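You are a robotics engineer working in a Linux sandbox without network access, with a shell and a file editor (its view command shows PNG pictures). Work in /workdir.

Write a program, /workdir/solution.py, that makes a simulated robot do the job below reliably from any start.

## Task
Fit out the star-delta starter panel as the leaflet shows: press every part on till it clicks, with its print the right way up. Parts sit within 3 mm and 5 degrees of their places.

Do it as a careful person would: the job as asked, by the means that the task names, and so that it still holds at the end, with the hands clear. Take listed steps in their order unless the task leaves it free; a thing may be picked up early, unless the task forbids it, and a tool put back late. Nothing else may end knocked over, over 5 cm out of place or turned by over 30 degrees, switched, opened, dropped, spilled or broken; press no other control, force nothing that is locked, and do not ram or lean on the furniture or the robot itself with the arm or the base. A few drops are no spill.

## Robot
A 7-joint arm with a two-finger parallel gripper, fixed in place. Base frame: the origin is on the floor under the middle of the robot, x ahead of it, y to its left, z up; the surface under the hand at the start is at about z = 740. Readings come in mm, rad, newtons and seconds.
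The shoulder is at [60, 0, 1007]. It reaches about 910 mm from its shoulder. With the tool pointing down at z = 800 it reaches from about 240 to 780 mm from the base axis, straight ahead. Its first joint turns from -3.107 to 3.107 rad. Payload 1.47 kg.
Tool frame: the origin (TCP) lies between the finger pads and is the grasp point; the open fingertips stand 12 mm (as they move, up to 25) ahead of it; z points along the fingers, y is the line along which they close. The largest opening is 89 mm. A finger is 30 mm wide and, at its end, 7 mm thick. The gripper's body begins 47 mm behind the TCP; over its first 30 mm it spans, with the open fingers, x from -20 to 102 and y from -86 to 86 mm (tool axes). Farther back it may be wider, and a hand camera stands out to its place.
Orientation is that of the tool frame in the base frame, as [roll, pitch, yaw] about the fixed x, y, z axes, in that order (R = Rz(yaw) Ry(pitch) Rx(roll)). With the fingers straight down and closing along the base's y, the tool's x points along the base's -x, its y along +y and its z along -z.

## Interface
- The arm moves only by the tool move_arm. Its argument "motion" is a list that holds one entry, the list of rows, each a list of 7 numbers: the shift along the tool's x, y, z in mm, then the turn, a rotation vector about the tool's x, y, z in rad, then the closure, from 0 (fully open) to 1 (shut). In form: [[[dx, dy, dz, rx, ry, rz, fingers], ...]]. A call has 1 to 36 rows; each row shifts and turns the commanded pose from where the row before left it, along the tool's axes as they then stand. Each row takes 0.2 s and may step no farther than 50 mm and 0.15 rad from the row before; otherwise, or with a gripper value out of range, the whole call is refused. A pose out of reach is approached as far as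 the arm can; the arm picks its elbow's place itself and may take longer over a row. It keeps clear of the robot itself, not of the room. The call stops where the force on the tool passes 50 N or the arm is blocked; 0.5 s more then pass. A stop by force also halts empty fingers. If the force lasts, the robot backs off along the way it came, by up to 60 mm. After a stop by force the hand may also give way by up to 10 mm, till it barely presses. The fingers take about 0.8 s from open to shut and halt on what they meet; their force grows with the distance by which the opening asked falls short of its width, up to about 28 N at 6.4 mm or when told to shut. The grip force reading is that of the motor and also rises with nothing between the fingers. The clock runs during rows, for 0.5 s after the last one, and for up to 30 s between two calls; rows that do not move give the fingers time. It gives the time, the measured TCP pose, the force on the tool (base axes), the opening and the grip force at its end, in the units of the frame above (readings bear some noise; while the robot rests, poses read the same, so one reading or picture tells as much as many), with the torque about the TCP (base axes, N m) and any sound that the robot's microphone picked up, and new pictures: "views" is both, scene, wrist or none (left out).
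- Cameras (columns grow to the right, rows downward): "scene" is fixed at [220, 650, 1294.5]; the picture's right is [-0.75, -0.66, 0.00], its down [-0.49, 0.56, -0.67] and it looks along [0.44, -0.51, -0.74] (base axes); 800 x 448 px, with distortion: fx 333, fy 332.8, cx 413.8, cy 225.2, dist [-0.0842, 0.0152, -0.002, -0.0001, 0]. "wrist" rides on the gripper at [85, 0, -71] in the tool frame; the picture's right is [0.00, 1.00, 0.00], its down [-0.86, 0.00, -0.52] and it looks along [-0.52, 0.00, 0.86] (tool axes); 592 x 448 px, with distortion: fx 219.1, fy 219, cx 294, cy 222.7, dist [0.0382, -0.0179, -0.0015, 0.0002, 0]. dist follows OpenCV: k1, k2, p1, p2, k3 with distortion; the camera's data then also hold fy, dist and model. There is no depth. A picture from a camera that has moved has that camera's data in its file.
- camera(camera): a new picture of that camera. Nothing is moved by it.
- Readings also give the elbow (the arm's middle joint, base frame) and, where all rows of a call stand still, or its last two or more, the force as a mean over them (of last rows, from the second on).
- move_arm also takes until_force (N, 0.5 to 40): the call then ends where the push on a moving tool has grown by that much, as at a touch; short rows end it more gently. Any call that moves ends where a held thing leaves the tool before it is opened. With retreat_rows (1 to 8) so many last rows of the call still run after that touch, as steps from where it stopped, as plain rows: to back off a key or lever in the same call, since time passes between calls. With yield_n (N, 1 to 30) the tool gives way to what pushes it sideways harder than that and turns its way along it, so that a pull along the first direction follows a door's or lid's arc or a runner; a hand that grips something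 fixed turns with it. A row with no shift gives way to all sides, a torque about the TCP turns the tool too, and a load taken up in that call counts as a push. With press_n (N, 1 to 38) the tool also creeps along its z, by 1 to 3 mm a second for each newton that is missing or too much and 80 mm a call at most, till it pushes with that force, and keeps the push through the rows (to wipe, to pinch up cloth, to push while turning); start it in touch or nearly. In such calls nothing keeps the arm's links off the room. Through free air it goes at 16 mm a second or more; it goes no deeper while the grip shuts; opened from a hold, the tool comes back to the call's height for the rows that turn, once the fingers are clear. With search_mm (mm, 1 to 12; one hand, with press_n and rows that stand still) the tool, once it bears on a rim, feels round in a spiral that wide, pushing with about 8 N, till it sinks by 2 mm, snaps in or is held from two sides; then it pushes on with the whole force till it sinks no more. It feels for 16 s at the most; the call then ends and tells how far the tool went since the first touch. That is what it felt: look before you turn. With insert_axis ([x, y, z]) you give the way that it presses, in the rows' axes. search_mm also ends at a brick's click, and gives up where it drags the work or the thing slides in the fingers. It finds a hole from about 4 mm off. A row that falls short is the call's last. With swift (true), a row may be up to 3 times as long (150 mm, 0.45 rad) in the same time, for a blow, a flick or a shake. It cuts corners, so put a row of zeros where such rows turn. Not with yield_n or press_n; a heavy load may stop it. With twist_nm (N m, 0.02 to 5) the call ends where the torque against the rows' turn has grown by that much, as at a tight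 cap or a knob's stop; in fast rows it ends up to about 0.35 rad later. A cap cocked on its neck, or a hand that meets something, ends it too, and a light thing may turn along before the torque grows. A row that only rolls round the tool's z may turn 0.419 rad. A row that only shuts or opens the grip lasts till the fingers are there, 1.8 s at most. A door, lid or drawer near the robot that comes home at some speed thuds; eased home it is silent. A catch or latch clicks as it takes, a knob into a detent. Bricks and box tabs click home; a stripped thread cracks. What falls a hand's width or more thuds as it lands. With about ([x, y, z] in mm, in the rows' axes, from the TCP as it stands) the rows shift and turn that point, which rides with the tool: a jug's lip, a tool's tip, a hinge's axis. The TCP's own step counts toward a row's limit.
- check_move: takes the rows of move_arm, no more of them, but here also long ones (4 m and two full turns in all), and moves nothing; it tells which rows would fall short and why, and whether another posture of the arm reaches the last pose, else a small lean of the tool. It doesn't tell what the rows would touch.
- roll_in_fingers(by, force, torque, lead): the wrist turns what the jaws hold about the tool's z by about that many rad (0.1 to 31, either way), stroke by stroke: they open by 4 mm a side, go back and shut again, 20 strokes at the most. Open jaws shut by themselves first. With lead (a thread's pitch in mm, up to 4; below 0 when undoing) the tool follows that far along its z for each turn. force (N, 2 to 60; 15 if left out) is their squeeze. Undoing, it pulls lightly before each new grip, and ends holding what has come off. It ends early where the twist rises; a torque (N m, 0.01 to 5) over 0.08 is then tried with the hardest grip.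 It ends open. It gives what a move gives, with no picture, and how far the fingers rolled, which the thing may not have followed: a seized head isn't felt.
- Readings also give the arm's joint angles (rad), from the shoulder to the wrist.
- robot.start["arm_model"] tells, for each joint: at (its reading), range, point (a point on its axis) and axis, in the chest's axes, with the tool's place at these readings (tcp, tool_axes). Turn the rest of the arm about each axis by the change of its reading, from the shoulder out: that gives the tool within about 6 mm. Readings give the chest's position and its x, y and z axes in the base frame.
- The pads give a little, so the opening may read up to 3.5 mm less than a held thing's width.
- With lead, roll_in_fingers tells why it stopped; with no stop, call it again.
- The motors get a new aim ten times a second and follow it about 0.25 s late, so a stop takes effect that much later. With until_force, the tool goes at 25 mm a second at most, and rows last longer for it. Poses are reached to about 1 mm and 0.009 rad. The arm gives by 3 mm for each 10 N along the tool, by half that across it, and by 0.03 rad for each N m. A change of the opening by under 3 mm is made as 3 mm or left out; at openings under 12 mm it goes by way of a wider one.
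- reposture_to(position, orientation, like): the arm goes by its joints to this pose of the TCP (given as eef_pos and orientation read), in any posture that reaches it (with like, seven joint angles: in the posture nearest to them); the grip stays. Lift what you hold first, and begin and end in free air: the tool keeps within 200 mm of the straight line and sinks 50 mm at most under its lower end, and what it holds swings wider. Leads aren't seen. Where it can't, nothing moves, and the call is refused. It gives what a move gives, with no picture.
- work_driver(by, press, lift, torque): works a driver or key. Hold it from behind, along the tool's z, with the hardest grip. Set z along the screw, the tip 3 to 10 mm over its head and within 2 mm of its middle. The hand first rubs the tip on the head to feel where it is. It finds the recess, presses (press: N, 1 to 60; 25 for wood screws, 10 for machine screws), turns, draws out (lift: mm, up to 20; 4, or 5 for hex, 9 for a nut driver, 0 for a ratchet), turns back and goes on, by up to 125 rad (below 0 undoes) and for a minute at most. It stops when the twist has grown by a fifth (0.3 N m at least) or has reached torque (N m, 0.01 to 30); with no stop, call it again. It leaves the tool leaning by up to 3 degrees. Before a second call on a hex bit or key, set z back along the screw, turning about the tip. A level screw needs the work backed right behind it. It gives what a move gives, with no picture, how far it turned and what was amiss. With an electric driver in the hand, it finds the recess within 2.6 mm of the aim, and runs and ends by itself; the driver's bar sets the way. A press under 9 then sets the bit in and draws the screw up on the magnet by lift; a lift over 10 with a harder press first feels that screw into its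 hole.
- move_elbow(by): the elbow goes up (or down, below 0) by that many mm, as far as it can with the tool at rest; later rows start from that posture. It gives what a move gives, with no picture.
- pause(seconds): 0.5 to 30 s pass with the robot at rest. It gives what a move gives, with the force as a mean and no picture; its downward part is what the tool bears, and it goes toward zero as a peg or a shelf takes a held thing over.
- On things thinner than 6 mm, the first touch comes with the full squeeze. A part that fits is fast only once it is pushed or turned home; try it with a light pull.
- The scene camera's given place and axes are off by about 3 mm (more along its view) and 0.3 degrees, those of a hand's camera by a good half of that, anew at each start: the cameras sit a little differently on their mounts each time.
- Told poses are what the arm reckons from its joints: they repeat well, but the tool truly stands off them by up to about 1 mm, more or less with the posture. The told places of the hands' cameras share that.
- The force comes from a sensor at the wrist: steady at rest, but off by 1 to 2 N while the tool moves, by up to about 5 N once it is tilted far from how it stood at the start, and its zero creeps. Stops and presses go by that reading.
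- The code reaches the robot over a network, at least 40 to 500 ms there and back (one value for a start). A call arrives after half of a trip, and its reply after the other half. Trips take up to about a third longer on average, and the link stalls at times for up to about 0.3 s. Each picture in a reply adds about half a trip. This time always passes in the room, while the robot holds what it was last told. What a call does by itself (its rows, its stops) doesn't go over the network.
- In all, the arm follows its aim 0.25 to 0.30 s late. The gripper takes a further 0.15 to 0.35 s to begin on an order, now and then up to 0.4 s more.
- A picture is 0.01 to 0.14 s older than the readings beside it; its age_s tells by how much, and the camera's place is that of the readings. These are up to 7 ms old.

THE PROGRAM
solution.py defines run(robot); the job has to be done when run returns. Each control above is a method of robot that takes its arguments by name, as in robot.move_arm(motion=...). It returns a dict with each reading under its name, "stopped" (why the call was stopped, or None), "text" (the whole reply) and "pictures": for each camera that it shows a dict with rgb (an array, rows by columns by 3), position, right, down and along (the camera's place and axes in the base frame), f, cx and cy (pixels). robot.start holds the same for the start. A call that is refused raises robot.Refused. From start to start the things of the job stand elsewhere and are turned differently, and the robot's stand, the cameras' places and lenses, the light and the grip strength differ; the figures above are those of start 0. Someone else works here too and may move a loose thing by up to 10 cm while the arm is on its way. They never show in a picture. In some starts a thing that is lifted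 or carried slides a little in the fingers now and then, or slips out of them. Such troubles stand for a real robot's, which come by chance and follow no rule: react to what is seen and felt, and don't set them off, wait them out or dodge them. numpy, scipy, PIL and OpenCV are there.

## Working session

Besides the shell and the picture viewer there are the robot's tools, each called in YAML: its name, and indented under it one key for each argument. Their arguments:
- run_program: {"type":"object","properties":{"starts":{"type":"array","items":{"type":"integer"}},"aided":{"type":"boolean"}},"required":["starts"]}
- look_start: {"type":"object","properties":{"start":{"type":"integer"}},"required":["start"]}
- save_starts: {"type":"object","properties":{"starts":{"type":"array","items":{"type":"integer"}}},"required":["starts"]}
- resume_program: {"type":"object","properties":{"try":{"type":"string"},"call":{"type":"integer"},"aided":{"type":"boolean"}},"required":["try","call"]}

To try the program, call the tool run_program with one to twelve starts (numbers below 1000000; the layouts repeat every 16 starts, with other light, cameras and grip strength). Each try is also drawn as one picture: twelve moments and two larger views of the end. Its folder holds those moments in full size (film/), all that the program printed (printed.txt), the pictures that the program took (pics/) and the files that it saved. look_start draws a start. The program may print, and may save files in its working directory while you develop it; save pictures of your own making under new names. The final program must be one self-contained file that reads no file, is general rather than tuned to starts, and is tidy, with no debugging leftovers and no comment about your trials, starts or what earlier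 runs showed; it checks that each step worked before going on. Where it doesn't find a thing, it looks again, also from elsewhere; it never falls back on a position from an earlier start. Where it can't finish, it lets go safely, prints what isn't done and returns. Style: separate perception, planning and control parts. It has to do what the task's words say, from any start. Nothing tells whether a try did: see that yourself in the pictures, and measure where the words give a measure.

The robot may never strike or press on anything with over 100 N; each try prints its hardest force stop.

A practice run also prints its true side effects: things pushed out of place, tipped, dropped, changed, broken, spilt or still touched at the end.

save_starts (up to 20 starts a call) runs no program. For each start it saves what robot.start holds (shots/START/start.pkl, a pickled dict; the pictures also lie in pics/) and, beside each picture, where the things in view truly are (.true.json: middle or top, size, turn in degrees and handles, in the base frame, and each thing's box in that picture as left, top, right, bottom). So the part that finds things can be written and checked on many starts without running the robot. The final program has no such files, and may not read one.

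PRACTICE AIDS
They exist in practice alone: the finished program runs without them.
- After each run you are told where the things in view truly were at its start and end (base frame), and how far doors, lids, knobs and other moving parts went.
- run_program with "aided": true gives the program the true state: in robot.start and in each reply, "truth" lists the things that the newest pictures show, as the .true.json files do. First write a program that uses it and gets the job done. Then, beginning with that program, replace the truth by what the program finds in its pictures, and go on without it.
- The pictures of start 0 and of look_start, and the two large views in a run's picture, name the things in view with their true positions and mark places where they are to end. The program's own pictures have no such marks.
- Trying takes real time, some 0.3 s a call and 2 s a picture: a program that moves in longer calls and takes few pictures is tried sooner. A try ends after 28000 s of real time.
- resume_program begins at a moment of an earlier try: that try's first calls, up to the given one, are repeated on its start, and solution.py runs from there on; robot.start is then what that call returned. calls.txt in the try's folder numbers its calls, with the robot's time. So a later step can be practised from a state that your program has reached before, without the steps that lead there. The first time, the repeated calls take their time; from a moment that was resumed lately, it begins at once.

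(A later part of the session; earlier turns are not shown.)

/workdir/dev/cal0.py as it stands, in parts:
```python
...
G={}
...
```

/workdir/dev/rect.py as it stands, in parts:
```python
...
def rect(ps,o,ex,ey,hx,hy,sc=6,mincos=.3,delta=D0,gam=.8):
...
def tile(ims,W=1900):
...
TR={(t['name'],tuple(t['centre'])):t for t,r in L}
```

run_program:
  starts: [0,1,2,3]

```text
start 0: the program ran to its end; ended at 59 s after 37 calls; force stops 0; side effects: none; picture: runs/005_start0/film.png
truly, at the start (base frame, mm): end stop middle [343.0, 490.0, 746.0], turned 6.0 degrees; terminal block middle [436.0, -163.0, 748.0], turned -44.0 degrees; terminal block middle [283.0, -400.0, 748.0], turned -139.0 degrees; terminal block middle [384.0, 288.0, 748.0], turned -79.0 degrees; terminal block middle [648.0, -213.0, 748.0], turned -104.0 degrees; end stop middle [268.0, -172.0, 746.0], turned -47.0 degrees; timer base middle [571.0, 227.0, 754.0], turned -109.0 degrees; control breaker middle [479.0, 405.0, 778.0], turned -78.0 degrees; three-pole breaker middle [504.0, 313.0, 767.0], turned -95.0 degrees; relay base middle [565.0, -390.0, 754.0], turned 171.0 degrees; overload relay middle [501.0, -251.0, 774.0], turned -72.0 degrees; small contactor middle [404.0, -247.0, 780.0], turned -80.0 degrees; small contactor middle [435.0, 588.0, 762.0], turned 42.0 degrees; main contactor middle [274.0, 253.0, 767.0], turned -61.0 degrees; auxiliary block middle [231.0, 66.0, 756.0], turned 107.0 degrees; plug-in timer middle [487.0, 480.0, 760.0], turned 130.0 degrees
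truly, at the end (base frame, mm): end stop middle [343.0, 490.0, 746.0], turned 6.0 degrees; terminal block middle [436.0, -163.0, 748.0], turned -44.0 degrees; terminal block middle [283.0, -400.0, 748.0], turned -139.0 degrees; terminal block middle [384.0, 288.0, 748.0], turned -79.0 degrees; terminal block middle [648.0, -213.0, 748.0], turned -104.0 degrees; end stop middle [268.0, -172.0, 746.0], turned -47.0 degrees; timer base middle [571.0, 227.0, 754.0], turned -109.0 degrees; control breaker middle [479.0, 405.0, 778.0], turned -78.0 degrees; three-pole breaker middle [504.0, 313.0, 767.0], turned -95.0 degrees; relay base middle [565.0, -390.0, 754.0], turned 171.0 degrees; overload relay middle [501.0, -251.0, 774.0], turned -72.0 degrees; small contactor middle [404.0, -247.0, 780.0], turned -80.0 degrees; small contactor middle [435.0, 588.0, 762.0], turned 42.0 degrees; main contactor middle [274.0, 253.0, 767.0], turned -61.0 degrees; auxiliary block middle [231.0, 66.0, 756.0], turned 107.0 degrees; plug-in timer middle [487.0, 480.0, 760.0], turned 130.0 degrees
repost dt 3.5 dq 2.4 err [ 0.1 -0.3  0. ] [-0.    0.   -0.   -0.    0.   -0.   -0.01]
noik
repost dt 3.2 dq 1.34 err [ 0.27 -0.87 -0.33] [ 0. -0. -0.  0.  0. -0. -0.]
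0 88.9 0.2 8.8 [299.3, 558.7, 998.6] [0.0, 0.1, -0.3]
0.2 70.8 0.0 10.9 [299.4, 558.6, 998.6] [0.0, 0.2, -0.3]
0.4 52.8 0.1 13.1 [299.4, 558.6, 998.6] [0.0, 0.2, -0.4]
0.6 36.1 0.1 15.0 [299.4, 558.6, 998.6] [0.1, 0.2, -0.2]
0.8 18.0 0.0 16.9 [299.4, 558.6, 998.6] [0.2, 0.1, -0.3]
1 0.0 22.4 19.1 [299.4, 558.6, 998.6] [0.1, 0.1, -0.3]
repost dt 2.7 dq 1.57 err [-0.03  0.03 -0.43] [-0.06  0.01  0.07 -0.   -0.03 -0.01  0.01]
0 88.9 0.1 25.6 [299.7, 558.7, 998.6] [-0.1, 0.2, -0.3]
0.2 70.8 0.0 27.7 [299.7, 558.7, 998.6] [-0.1, 0.2, -0.3]
0.4 52.8 0.1 30.1 [299.7, 558.7, 998.6] [-0.2, 0.1, -0.4]
0.6 36.1 0.0 32.1 [299.7, 558.7, 998.6] [-0.2, 0.2, -0.3]
0.8 18.0 0.0 34.0 [299.7, 558.7, 998.6] [-0.2, 0.1, -0.3]
1 0.0 22.6 36.1 [299.7, 558.7, 998.6] [-0.1, 0.1, -0.3]
repost dt 2.8 dq 0.88 err [ 0.2  1.3 -0.1] [-0.    0.    0.01 -0.    0.   -0.   -0.  ]
[0, 0, 0] 43.1 [-0.23  0.38  0.  ] [-0.41  2.   -2.  ]
[0, 0, 0] 44.0 [-0.06  0.28  0.  ] [-0.41  2.   -2.  ]
[0.3, 0, 0] 44.9 [-0.06  0.28  0.  ] [-0.41  2.   -2.  ]
[0.3, 0, 0] 45.8 [0.63 0.43 0.  ] [-0.41  2.   -2.  ]
[0.3, 0, 0] 46.7 [ 0.63  0.43 -0.1 ] [-0.41  2.   -2.  ]
[0.3, 0, 0] 47.6 [ 0.68  0.51 -0.1 ] [-0.41  2.   -2.  ]
[0, 0.5, 0] 48.6 [ 0.68  0.51 -0.1 ] [-0.41  2.   -2.  ]
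[0, 0.5, 0] 49.5 [ 0.68  0.51 -0.1 ] [-0.41  2.   -2.  ]
[0, 0.5, 0] 50.4 [1.44 1.69 0.2 ] [-0.41  2.   -2.  ]
[0, 0, 0.5] 51.3 [1.53 1.64 0.1 ] [-0.41  2.   -2.  ]
[0, 0, 0.5] 52.3 [1.6  1.94 1.3 ] [-0.41  2.   -2.  ]
[0, 0, 0.5] 53.2 [1.6  1.94 1.2 ] [-0.41  2.   -2.  ]
[-1, 0, 0] 54.1 [0.34 1.45 1.2 ] [-0.41  2.   -2.  ]
[-1, 0, 0] 55.0 [-0.49  1.27  1.  ] [-0.41  2.   -2.  ]
[30, 0, 0] 56.0 [29.02  1.33  1.8 ] [-0.41  0.   -2.  ]
[0, 0, 0] 56.9 [29.13  1.5   1.4 ] [-0.41  2.   -2.  ]
[-30, 0, 0] 57.8 [-0.91  1.54  1.7 ] [-0.4  3.  -2. ]
[0, 0, 0] 58.7 [-0.55  1.54  1.7 ] [-0.41  2.   -2.  ]
{'stopped': None, 'text': 'would fall short: row 2 (row 2: the arm is stretched; short by 230.0 mm and 0.0 rad; no clear posture reaches the last pose from here)', 'would fall short': 'row 2 (row 2: the arm is stretched; short by 230.0 mm and 0.0 rad; no clear posture reaches the last pose from here)', 'pictures': {}}
real 1798809260.3972106 40.661198139190674

start 1: the program ran to its end; ended at 19 s after 21 calls; force stops 0; side effects: none; picture: runs/005_start1/film.png
truly, at the start (base frame, mm): end stop middle [467.0, 552.0, 746.0], turned -17.0 degrees; terminal block middle [627.0, -167.0, 748.0], turned -126.0 degrees; terminal block middle [371.0, -395.0, 748.0], turned 33.0 degrees; terminal block middle [290.0, 268.0, 748.0], turned -103.0 degrees; terminal block middle [308.0, -300.0, 748.0], turned -27.0 degrees; end stop middle [314.0, -214.0, 746.0], turned -20.0 degrees; timer base middle [633.0, 462.0, 754.0], turned 118.0 degrees; control breaker middle [430.0, 342.0, 778.0], turned -87.0 degrees; three-pole breaker middle [604.0, 170.0, 778.0], turned 36.0 degrees; relay base middle [604.0, -427.0, 754.0], turned 54.0 degrees; overload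 relay middle [454.0, -246.0, 762.0], turned -13.0 degrees; small contactor middle [666.0, -297.0, 762.0], turned -102.0 degrees; small contactor middle [719.0, 299.0, 762.0], turned 47.0 degrees; main contactor middle [427.0, 236.0, 767.0], turned -139.0 degrees; auxiliary block middle [444.0, 413.0, 756.0], turned 78.0 degrees; plug-in timer middle [597.0, 352.0, 760.0], turned -92.0 degrees
truly, at the end (base frame, mm): end stop middle [467.0, 552.0, 746.0], turned -17.0 degrees; terminal block middle [627.0, -167.0, 748.0], turned -126.0 degrees; terminal block middle [371.0, -395.0, 748.0], turned 33.0 degrees; terminal block middle [290.0, 268.0, 748.0], turned -103.0 degrees; terminal block middle [308.0, -300.0, 748.0], turned -27.0 degrees; end stop middle [314.0, -214.0, 746.0], turned -20.0 degrees; timer base middle [633.0, 462.0, 754.0], turned 118.0 degrees; control breaker middle [430.0, 342.0, 778.0], turned -87.0 degrees; three-pole breaker middle [604.0, 170.0, 778.0], turned 36.0 degrees; relay base middle [604.0, -427.0, 754.0], turned 54.0 degrees; overload relay middle [454.0, -246.0, 762.0], turned -13.0 degrees; small contactor middle [666.0, -297.0, 762.0], turned -102.0 degrees; small contactor middle [719.0, 299.0, 762.0], turned 47.0 degrees; main contactor middle [427.0, 236.0, 767.0], turned -139.0 degrees; auxiliary block middle [444.0, 413.0, 756.0], turned 78.0 degrees; plug-in timer middle [597.0, 352.0, 760.0], turned -92.0 degrees
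repost dt 3.5 dq 2.44 err [0.4 0.1 0.1] [ 0.01 -0.   -0.01  0.   -0.   -0.    0.  ]
repost dt 1.6 dq 0.75 err [-0.4  0.2  0. ] [-0.02  0.    0.02 -0.01  0.01  0.01 -0.  ]
[0, 0, 0] 5.9 [-0.16 -0.25 -0.3 ] [ 5.59 -0.99  2.  ]
[0, 0, 0] 6.7 [-0.11 -0.17 -0.4 ] [ 5.59 -0.99  2.  ]
[0.3, 0, 0] 7.5 [ 0.64  0.07 -0.1 ] [ 5.59 -0.99  2.  ]
[0.3, 0, 0] 8.2 [ 0.55  0.12 -0.3 ] [ 5.59 -0.99  2.  ]
[0.3, 0, 0] 9.0 [ 0.55  0.12 -0.2 ] [ 5.59 -0.99  2.  ]
[0.3, 0, 0] 9.8 [ 0.55  0.12 -0.2 ] [ 5.6  -1.99  4.01]
[0, 0.5, 0] 10.6 [ 1.57  0.42 -0.2 ] [ 4.59 -2.    2.  ]
[0, 0.5, 0] 11.3 [ 1.57  0.42 -0.3 ] [ 4.59 -2.    2.  ]
[0, 0.5, 0] 12.1 [ 0.95  1.29 -0.2 ] [ 5.6  -1.99  3.01]
[0, 0, 0.5] 12.9 [1.17 1.27 1.1 ] [ 5.59 -1.99  2.01]
[0, 0, 0.5] 13.7 [1.17 1.27 1.  ] [ 5.59 -1.99  2.01]
[0, 0, 0.5] 14.5 [1.17 1.27 1.8 ] [ 5.59 -1.99  2.01]
[-1, 0, 0] 15.2 [1.12 1.18 1.7 ] [ 5.59 -1.99  2.01]
[-1, 0, 0] 16.0 [-0.59  2.04  1.6 ] [ 5.6  -1.99  3.01]
[30, 0, 0] 16.8 [29.33  0.89  1.4 ] [ 5.6  -3.99  3.01]
[0, 0, 0] 17.6 [28.92  0.8   1.6 ] [ 5.6  -1.99  3.01]
[-30, 0, 0] 18.4 [-0.57  0.96  1.5 ] [3.59 0.   2.  ]
[0, 0, 0] 19.1 [-0.29  1.02  1.6 ] [ 5.59 -1.99  2.01]
{'stopped': None, 'text': 'would fall short: row 2 (row 2: the arm is stretched; short by 230.0 mm and 0.0 rad; no clear posture reaches the last pose from here)', 'would fall short': 'row 2 (row 2: the arm is stretched; short by 230.0 mm and 0.0 rad; no clear posture reaches the last pose from here)', 'pictures': {}}
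real 1798809258.453805 10.383830070495605

start 2: the program ran to its end; ended at 26 s after 21 calls; force stops 0; side effects: none; picture: runs/005_start2/film.png
truly, at the start (base frame, mm): end stop middle [583.0, 144.0, 746.0], turned 39.0 degrees; terminal block middle [262.0, -415.0, 748.0], turned 23.0 degrees; terminal block middle [472.0, -246.0, 748.0], turned -7.0 degrees; terminal block middle [290.0, 241.0, 748.0], turned -69.0 degrees; terminal block middle [582.0, 1.0, 748.0], turned 5.0 degrees; end stop middle [617.0, -240.0, 746.0], turned -111.0 degrees; timer base middle [650.0, 515.0, 754.0], turned -65.0 degrees; control breaker middle [387.0, 329.0, 778.0], turned -81.0 degrees; three-pole breaker middle [505.0, 297.0, 767.0], turned -75.0 degrees; relay base middle [721.0, -292.0, 754.0], turned 24.0 degrees; overload relay middle [494.0, -373.0, 762.0], turned -101.0 degrees; small contactor middle [341.0, -167.0, 762.0], turned -119.0 degrees; small contactor middle [419.0, 480.0, 762.0], turned 16.0 degrees; main contactor middle [279.0, 347.0, 767.0], turned -103.0 degrees; auxiliary block middle [260.0, 150.0, 756.0], turned -75.0 degrees; plug-in timer middle [725.0, 346.0, 760.0], turned -6.0 degrees
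truly, at the end (base frame, mm): end stop middle [583.0, 144.0, 746.0], turned 39.0 degrees; terminal block middle [262.0, -415.0, 748.0], turned 23.0 degrees; terminal block middle [472.0, -246.0, 748.0], turned -7.0 degrees; terminal block middle [290.0, 241.0, 748.0], turned -69.0 degrees; terminal block middle [582.0, 1.0, 748.0], turned 5.0 degrees; end stop middle [617.0, -240.0, 746.0], turned -111.0 degrees; timer base middle [650.0, 515.0, 754.0], turned -65.0 degrees; control breaker middle [387.0, 329.0, 778.0], turned -81.0 degrees; three-pole breaker middle [505.0, 297.0, 767.0], turned -75.0 degrees; relay base middle [721.0, -292.0, 754.0], turned 24.0 degrees; overload relay middle [494.0, -373.0, 762.0], turned -101.0 degrees; small contactor middle [341.0, -167.0, 762.0], turned -119.0 degrees; small contactor middle [419.0, 480.0, 762.0], turned 16.0 degrees; main contactor middle [279.0, 347.0, 767.0], turned -103.0 degrees; auxiliary block middle [260.0, 150.0, 756.0], turned -75.0 degrees; plug-in timer middle [725.0, 346.0, 760.0], turned -6.0 degrees
repost dt 3.5 dq 2.18 err [ 0.5  0.2 -0.1] [ 0.01  0.   -0.01  0.    0.   -0.    0.  ]
repost dt 2.0 dq 0.75 err [ 0.4  0.3 -0.5] [-0.02  0.    0.02 -0.    0.01  0.   -0.01]
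[0, 0, 0] 6.6 [0.35 0.37 0.  ] [3.59 2.01 4.  ]
[0, 0, 0] 7.7 [0.35 0.37 0.1 ] [3.59 2.01 4.  ]
[0.3, 0, 0] 8.9 [0.35 0.37 0.1 ] [3.59 2.01 4.  ]
[0.3, 0, 0] 10.0 [0.35 0.37 0.1 ] [3.59 2.01 4.  ]
[0.3, 0, 0] 11.2 [ 1.23 -0.31  0.1 ] [3.59 2.01 4.  ]
[0.3, 0, 0] 12.3 [ 0.97 -0.15  0.  ] [3.59 2.01 4.  ]
[0, 0.5, 0] 13.4 [1.41 0.52 0.5 ] [3.59 2.01 4.  ]
[0, 0.5, 0] 14.6 [1.46 0.61 0.3 ] [3.59 2.01 4.  ]
[0, 0.5, 0] 15.7 [0.61 1.51 0.  ] [3.59 2.01 4.  ]
[0, 0, 0.5] 16.8 [0.64 1.37 0.  ] [3.59 2.01 4.  ]
[0, 0, 0.5] 17.9 [0.67 1.23 1.1 ] [3.59 2.01 4.  ]
[0, 0, 0.5] 19.0 [0.67 1.23 1.  ] [3.59 2.01 4.  ]
[-1, 0, 0] 20.2 [0.67 1.23 1.  ] [3.59 2.01 4.  ]
[-1, 0, 0] 21.3 [-0.17  1.77  1.  ] [3.59 2.01 4.  ]
[30, 0, 0] 22.4 [29.21  1.45  2.3 ] [3.59 0.01 4.  ]
[0, 0, 0] 23.5 [29.21  1.45  2.1 ] [3.59 2.01 4.  ]
[-30, 0, 0] 24.6 [-0.86  1.62  1.6 ] [1.59 4.   2.  ]
[0, 0, 0] 25.7 [-0.81  1.71  1.6 ] [3.59 2.01 4.  ]
{'stopped': None, 'text': 'would fall short: row 2 (row 2: the arm is stretched; short by 230.0 mm and 0.0 rad; no clear posture reaches the last pose from here)', 'would fall short': 'row 2 (row 2: the arm is stretched; short by 230.0 mm and 0.0 rad; no clear posture reaches the last pose from here)', 'pictures': {}}
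real 1798809260.2858799 13.600847721099854

start 3: the program ran to its end; ended at 20 s after 21 calls; force stops 0; side effects: none; picture: runs/005_start3/film.png
truly, at the start (base frame, mm): end stop middle [347.0, 435.0, 746.0], turned 146.0 degrees; terminal block middle [447.0, -80.0, 767.0], turned 79.0 degrees; terminal block middle [277.0, 18.0, 748.0], turned 15.0 degrees; terminal block middle [351.0, 609.0, 748.0], turned 21.0 degrees; terminal block middle [629.0, -16.0, 748.0], turned 8.0 degrees; end stop middle [532.0, -108.0, 746.0], turned 106.0 degrees; timer base middle [473.0, 605.0, 754.0], turned -14.0 degrees; control breaker middle [518.0, 425.0, 778.0], turned -118.0 degrees; three-pole breaker middle [629.0, 390.0, 767.0], turned -111.0 degrees; relay base middle [649.0, -353.0, 754.0], turned -174.0 degrees; overload relay middle [598.0, -195.0, 762.0], turned 1.0 degrees; small contactor middle [466.0, -212.0, 762.0], turned 70.0 degrees; small contactor middle [275.0, 286.0, 762.0], turned 18.0 degrees; main contactor middle [407.0, 339.0, 767.0], turned 179.0 degrees; auxiliary block middle [712.0, 492.0, 756.0], turned -166.0 degrees; plug-in timer middle [629.0, 242.0, 760.0], turned -84.0 degrees
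truly, at the end (base frame, mm): end stop middle [347.0, 435.0, 746.0], turned 146.0 degrees; terminal block middle [447.0, -80.0, 767.0], turned 79.0 degrees; terminal block middle [277.0, 18.0, 748.0], turned 15.0 degrees; terminal block middle [351.0, 609.0, 748.0], turned 21.0 degrees; terminal block middle [629.0, -16.0, 748.0], turned 8.0 degrees; end stop middle [532.0, -108.0, 746.0], turned 106.0 degrees; timer base middle [473.0, 605.0, 754.0], turned -14.0 degrees; control breaker middle [518.0, 425.0, 778.0], turned -118.0 degrees; three-pole breaker middle [629.0, 390.0, 767.0], turned -111.0 degrees; relay base middle [649.0, -353.0, 754.0], turned -174.0 degrees; overload relay middle [598.0, -195.0, 762.0], turned 1.0 degrees; small contactor middle [466.0, -212.0, 762.0], turned 70.0 degrees; small contactor middle [275.0, 286.0, 762.0], turned 18.0 degrees; main contactor middle [407.0, 339.0, 767.0], turned 179.0 degrees; auxiliary block middle [712.0, 492.0, 756.0], turned -166.0 degrees; plug-in timer middle [629.0, 242.0, 760.0], turned -84.0 degrees
repost dt 3.5 dq 2.37 err [-0.1 -0.4 -0.2] [ 0. -0. -0.  0.  0. -0. -0.]
repost dt 1.6 dq 0.75 err [ 0.  -0.1 -0.5] [-0.03  0.    0.03 -0.    0.    0.    0.  ]
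[0, 0, 0] 5.9 [-0.11 -0.17  0.1 ] [-3.59 -2.01  4.  ]
[0, 0, 0] 6.8 [-0.19 -0.11  0.1 ] [-3.59 -2.01  4.  ]
[0.3, 0, 0] 7.6 [-0.19 -0.11  0.1 ] [-3.59 -2.01  4.  ]
[0.3, 0, 0] 8.4 [0.91 0.13 0.3 ] [-3.59 -2.01  4.  ]
[0.3, 0, 0] 9.2 [0.83 0.18 0.2 ] [-3.59 -2.01  4.  ]
[0.3, 0, 0] 10.1 [0.91 0.13 0.2 ] [-3.59 -2.01  4.  ]
[0, 0.5, 0] 10.9 [0.83 0.18 0.2 ] [-3.59 -2.01  4.  ]
[0, 0.5, 0] 11.7 [0.43 1.03 0.3 ] [-3.59 -2.01  4.  ]
[0, 0.5, 0] 12.6 [0.56 1.06 0.2 ] [-3.59 -2.01  4.  ]
[0, 0, 0.5] 13.4 [0.56 1.06 0.2 ] [-3.59 -2.01  4.  ]
[0, 0, 0.5] 14.2 [2.05 1.53 1.4 ] [-3.59 -2.01  4.  ]
[0, 0, 0.5] 15.0 [1.92 1.5  1.3 ] [-3.59 -2.01  4.  ]
[-1, 0, 0] 15.9 [0.67 1.23 1.1 ] [-3.59 -2.01  4.  ]
[-1, 0, 0] 16.7 [-0.64  1.96  1.  ] [-3.59 -2.01  4.  ]
[30, 0, 0] 17.5 [29.05  1.19  2.2 ] [-3.59 -3.01  3.99]
[0, 0, 0] 18.4 [29.4   1.56  1.7 ] [-3.59 -2.01  4.  ]
[-30, 0, 0] 19.2 [-0.55  1.18  1.4 ] [-3.59 -0.01  4.  ]
[0, 0, 0] 20.0 [-0.3   1.38  1.4 ] [-3.59 -2.01  4.  ]
{'stopped': None, 'text': 'would fall short: row 2 (row 2: the arm is stretched; short by 230.0 mm and 0.0 rad; no clear posture reaches the last pose from here)', 'would fall short': 'row 2 (row 2: the arm is stretched; short by 230.0 mm and 0.0 rad; no clear posture reaches the last pose from here)', 'pictures': {}}
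real 1798809260.6914544 10.787801504135132
```

```bash
cd /workdir
cat > dev/m2.py <<'E'
exec(open('/workdir/dev/rect.py').read())
O=pickle.load(open('/workdir/runs/005_start0/log.pkl','rb'))
ims=[]
for i in (0,3,5,6):
    r=O[i]; p=np.array(r['eef_pos']); R=Rot.from_euler('xyz',r['orientation']).as_matrix(); s=r['pictures']['scene']
    ey=-R[:,2]; ex=R[:,1] if i<6 else R[:,0]
    if np.cross(ex,ey)@(s['position']-p)<0: ex=-ex
    print(R.T@ex, R.T@(s['position']-p))
    ims.append(rect([s],p+ey*(50 if i<6 else 110),ex,ey,100 if i<6 else 140,90 if i<6 else 150,sc=3.0 if i<6 else 3,delta=np.zeros(6),gam=.6))
ims.append(np.hstack([cv2.resize((255*(O[i]['pictures']['wrist']['rgb'][224:,:,::-1]/255.)**.6).astype(np.uint8),None,fx=1,fy=1) for i in (0,)]))
ims[-1]=np.vstack([(255*(O[i]['pictures']['wrist']['rgb'][224:,:,::-1]/255.)**.6).astype(np.uint8) for i in (0,2,4,5)])
cv2.imwrite('/workdir/v/a.png',tile(ims,1830))
E
python3 dev/m2.py
```

```text
[ 0.  1. -0.] [-299.855   -1.078 -110.756]
[ 0.  1. -0.] [-299.95    -1.068 -110.651]
[ 0.  1. -0.] [-299.95    -1.068 -110.651]
[-1. -0.  0.] [  -0.726 -299.877 -110.985]
```

View /workdir/v/a.png

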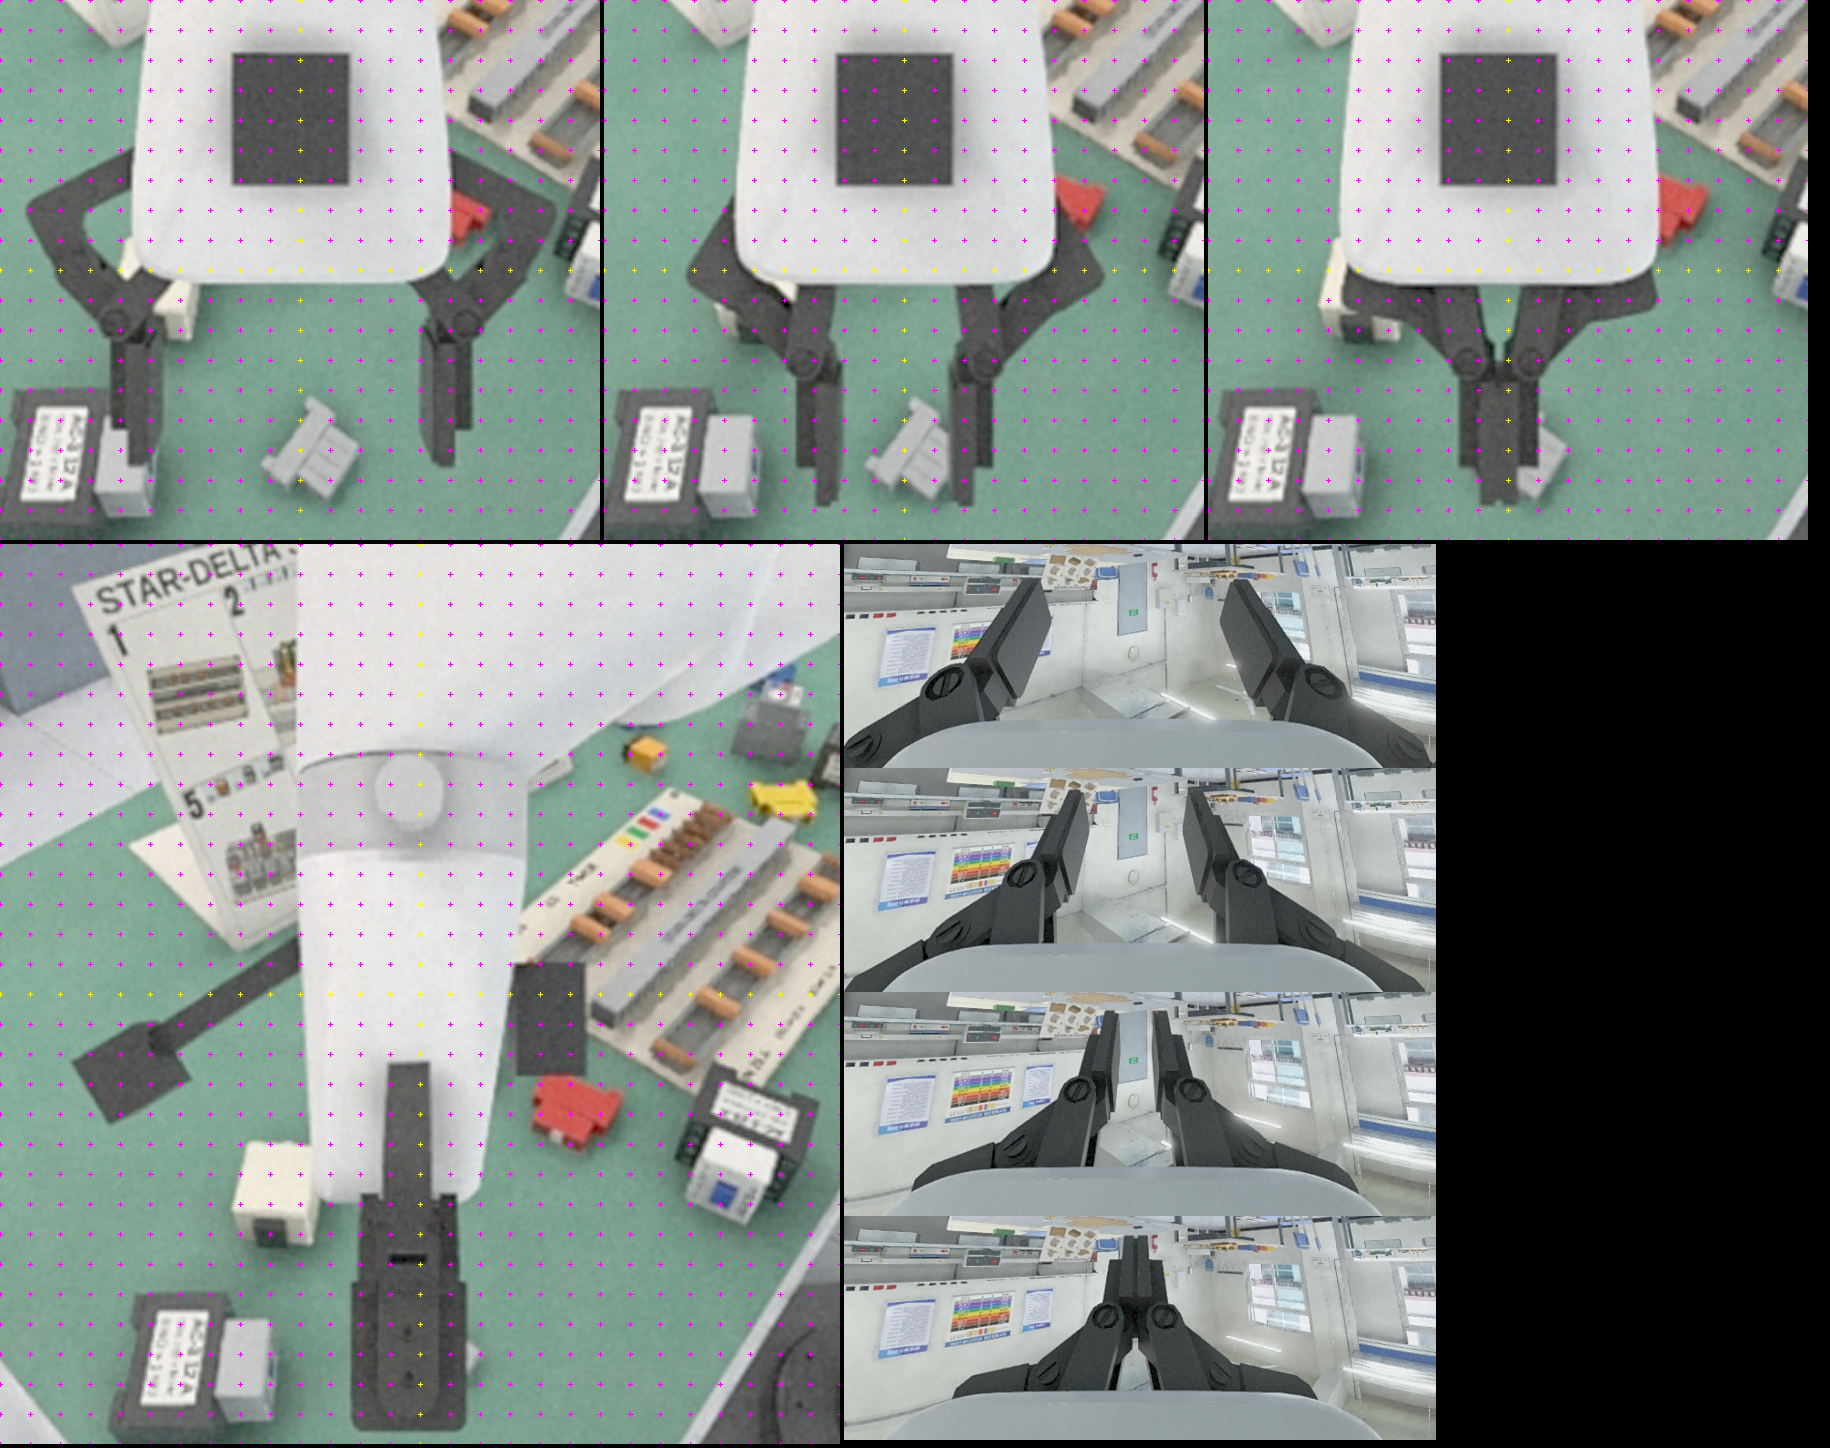

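```bash
cd /workdir
cat > dev/m3.py <<'E'
exec(open('/workdir/dev/rect.py').read())
ims=[]
for k,t in TR.items():
    if t.get('tilt')==0:
        y=np.radians(t['yaw']); ex=np.array([np.cos(y),np.sin(y),0]); ey=np.array([-np.sin(y),np.cos(y),0]); w,l,h=t['size']
        top={'control breaker':69,'overload relay':67}.get(k[0],h); c=np.array([*t['centre'][:2],740.])
        v=G[k][-2:] if k[0]=='timer base' else G[k]
        im=rect(v,c+[0,0,top],ex,ey,w/2+4,min(l/2+4,34),sc=7,gam=.65); cv2.putText(im,k[0],(3,14),0,.5,(0,255,255),1); ims.append(im)
        best=sorted(v,key=lambda p:-abs((p['position']-c)@ex)); s=np.sign((best[0]['position']-c)@ex)
        ims.append(rect(best[:1],c+s*ex*w/2+[0,0,h/2],s*ey,[0,0,1],l/2+4,h/2+4,sc=5,mincos=.1,gam=.65))
cv2.imwrite('/workdir/v/a.png',tile(ims))
E
python3 dev/m3.py
```

```text
(no output)
```

View /workdir/v/a.png

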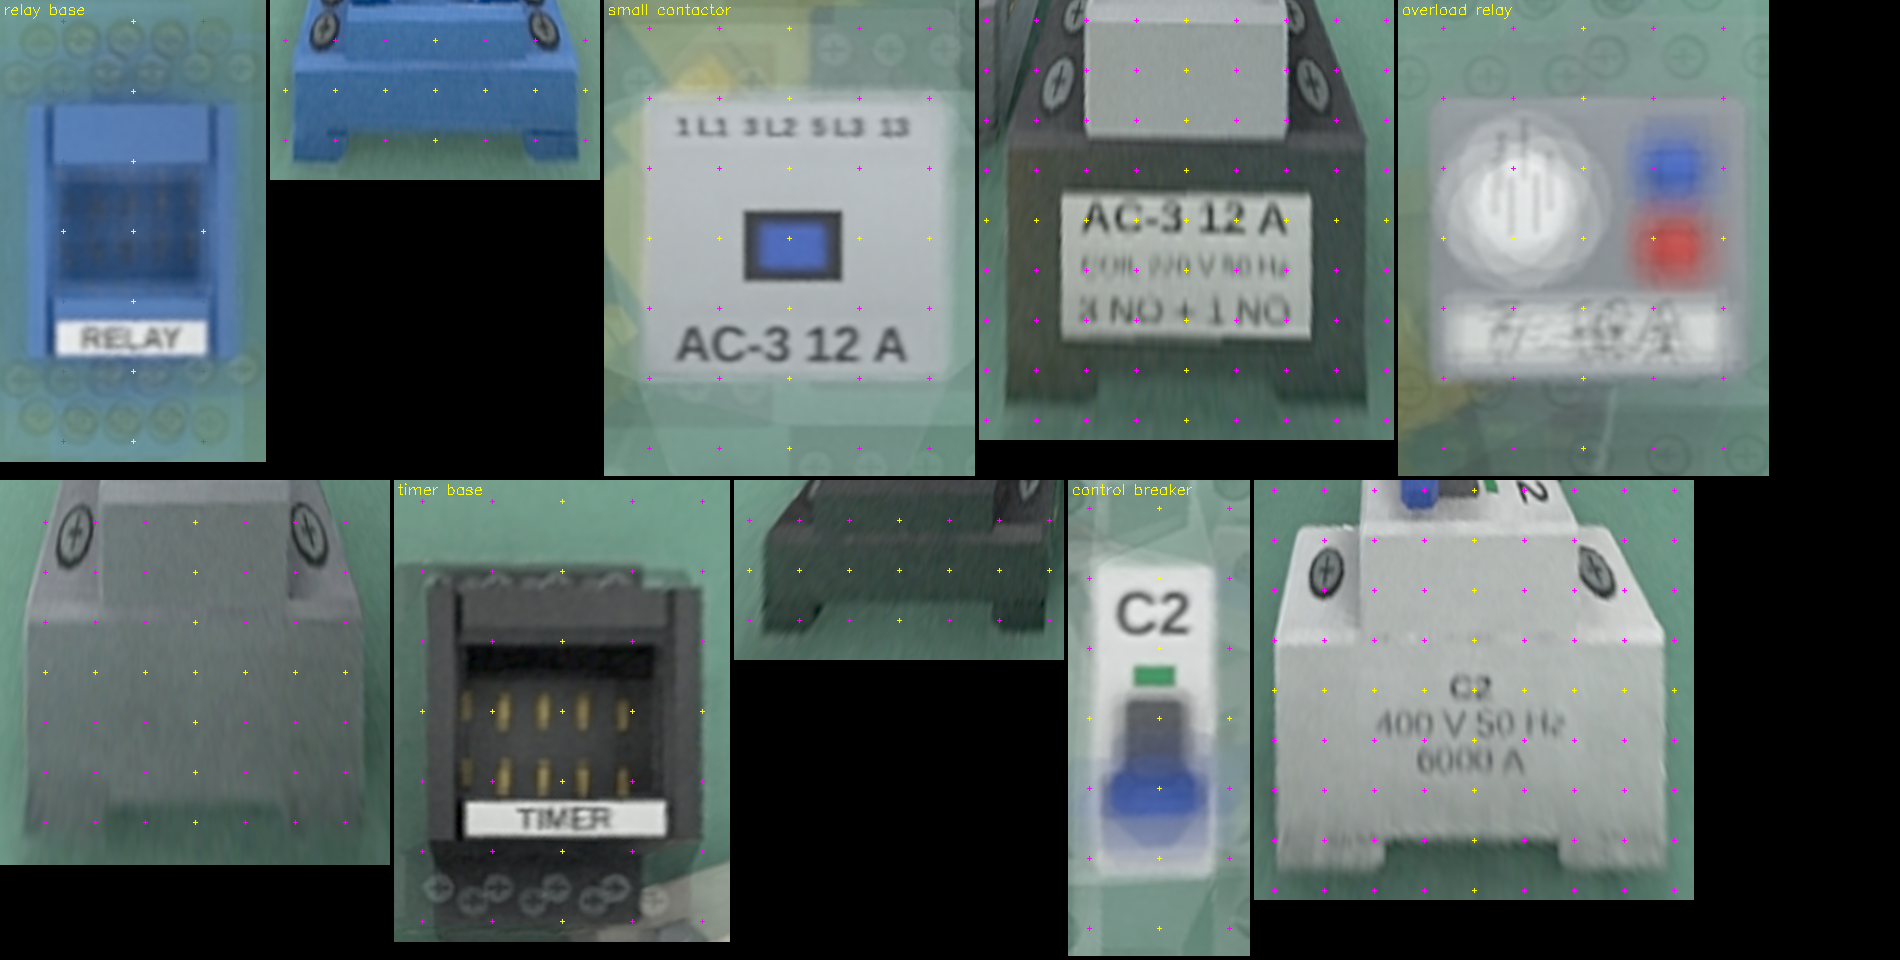

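```bash
cd /workdir; cat > dev/m4.py <<'E'
exec(open('/workdir/dev/rect.py').read())
L3=[r['pictures']['wrist'] for r in pickle.load(open('/workdir/runs/003_start0/log.pkl','rb'))]
c=np.array([413,46.5,746.]); ex=[0,-1,0]; ey=[1,0,0]
a=rect(L3[-1:],c,ex,ey,175,135,sc=3.2)
o=[a]
for z in (753.5,762):
    o.append(rect(L3[4:5],c+[62,0,z-746],ex,ey,175,24,sc=5.4))
o.append(rect(L3[5:6],c+[62,0,762-746],ex,ey,175,24,sc=5.4))
o.append(rect(L3[7:8],c+[-62,0,762-746],ex,ey,175,24,sc=5.4))
o.insert(1,cv2.resize(L3[7]['rgb'][250:370,170:420,::-1][::-1,::-1],None,fx=3,fy=3,interpolation=cv2.INTER_CUBIC))
cv2.imwrite('/workdir/v/a.png',tile(o))
E
python3 dev/m4.py
```

```text
(no output)
```

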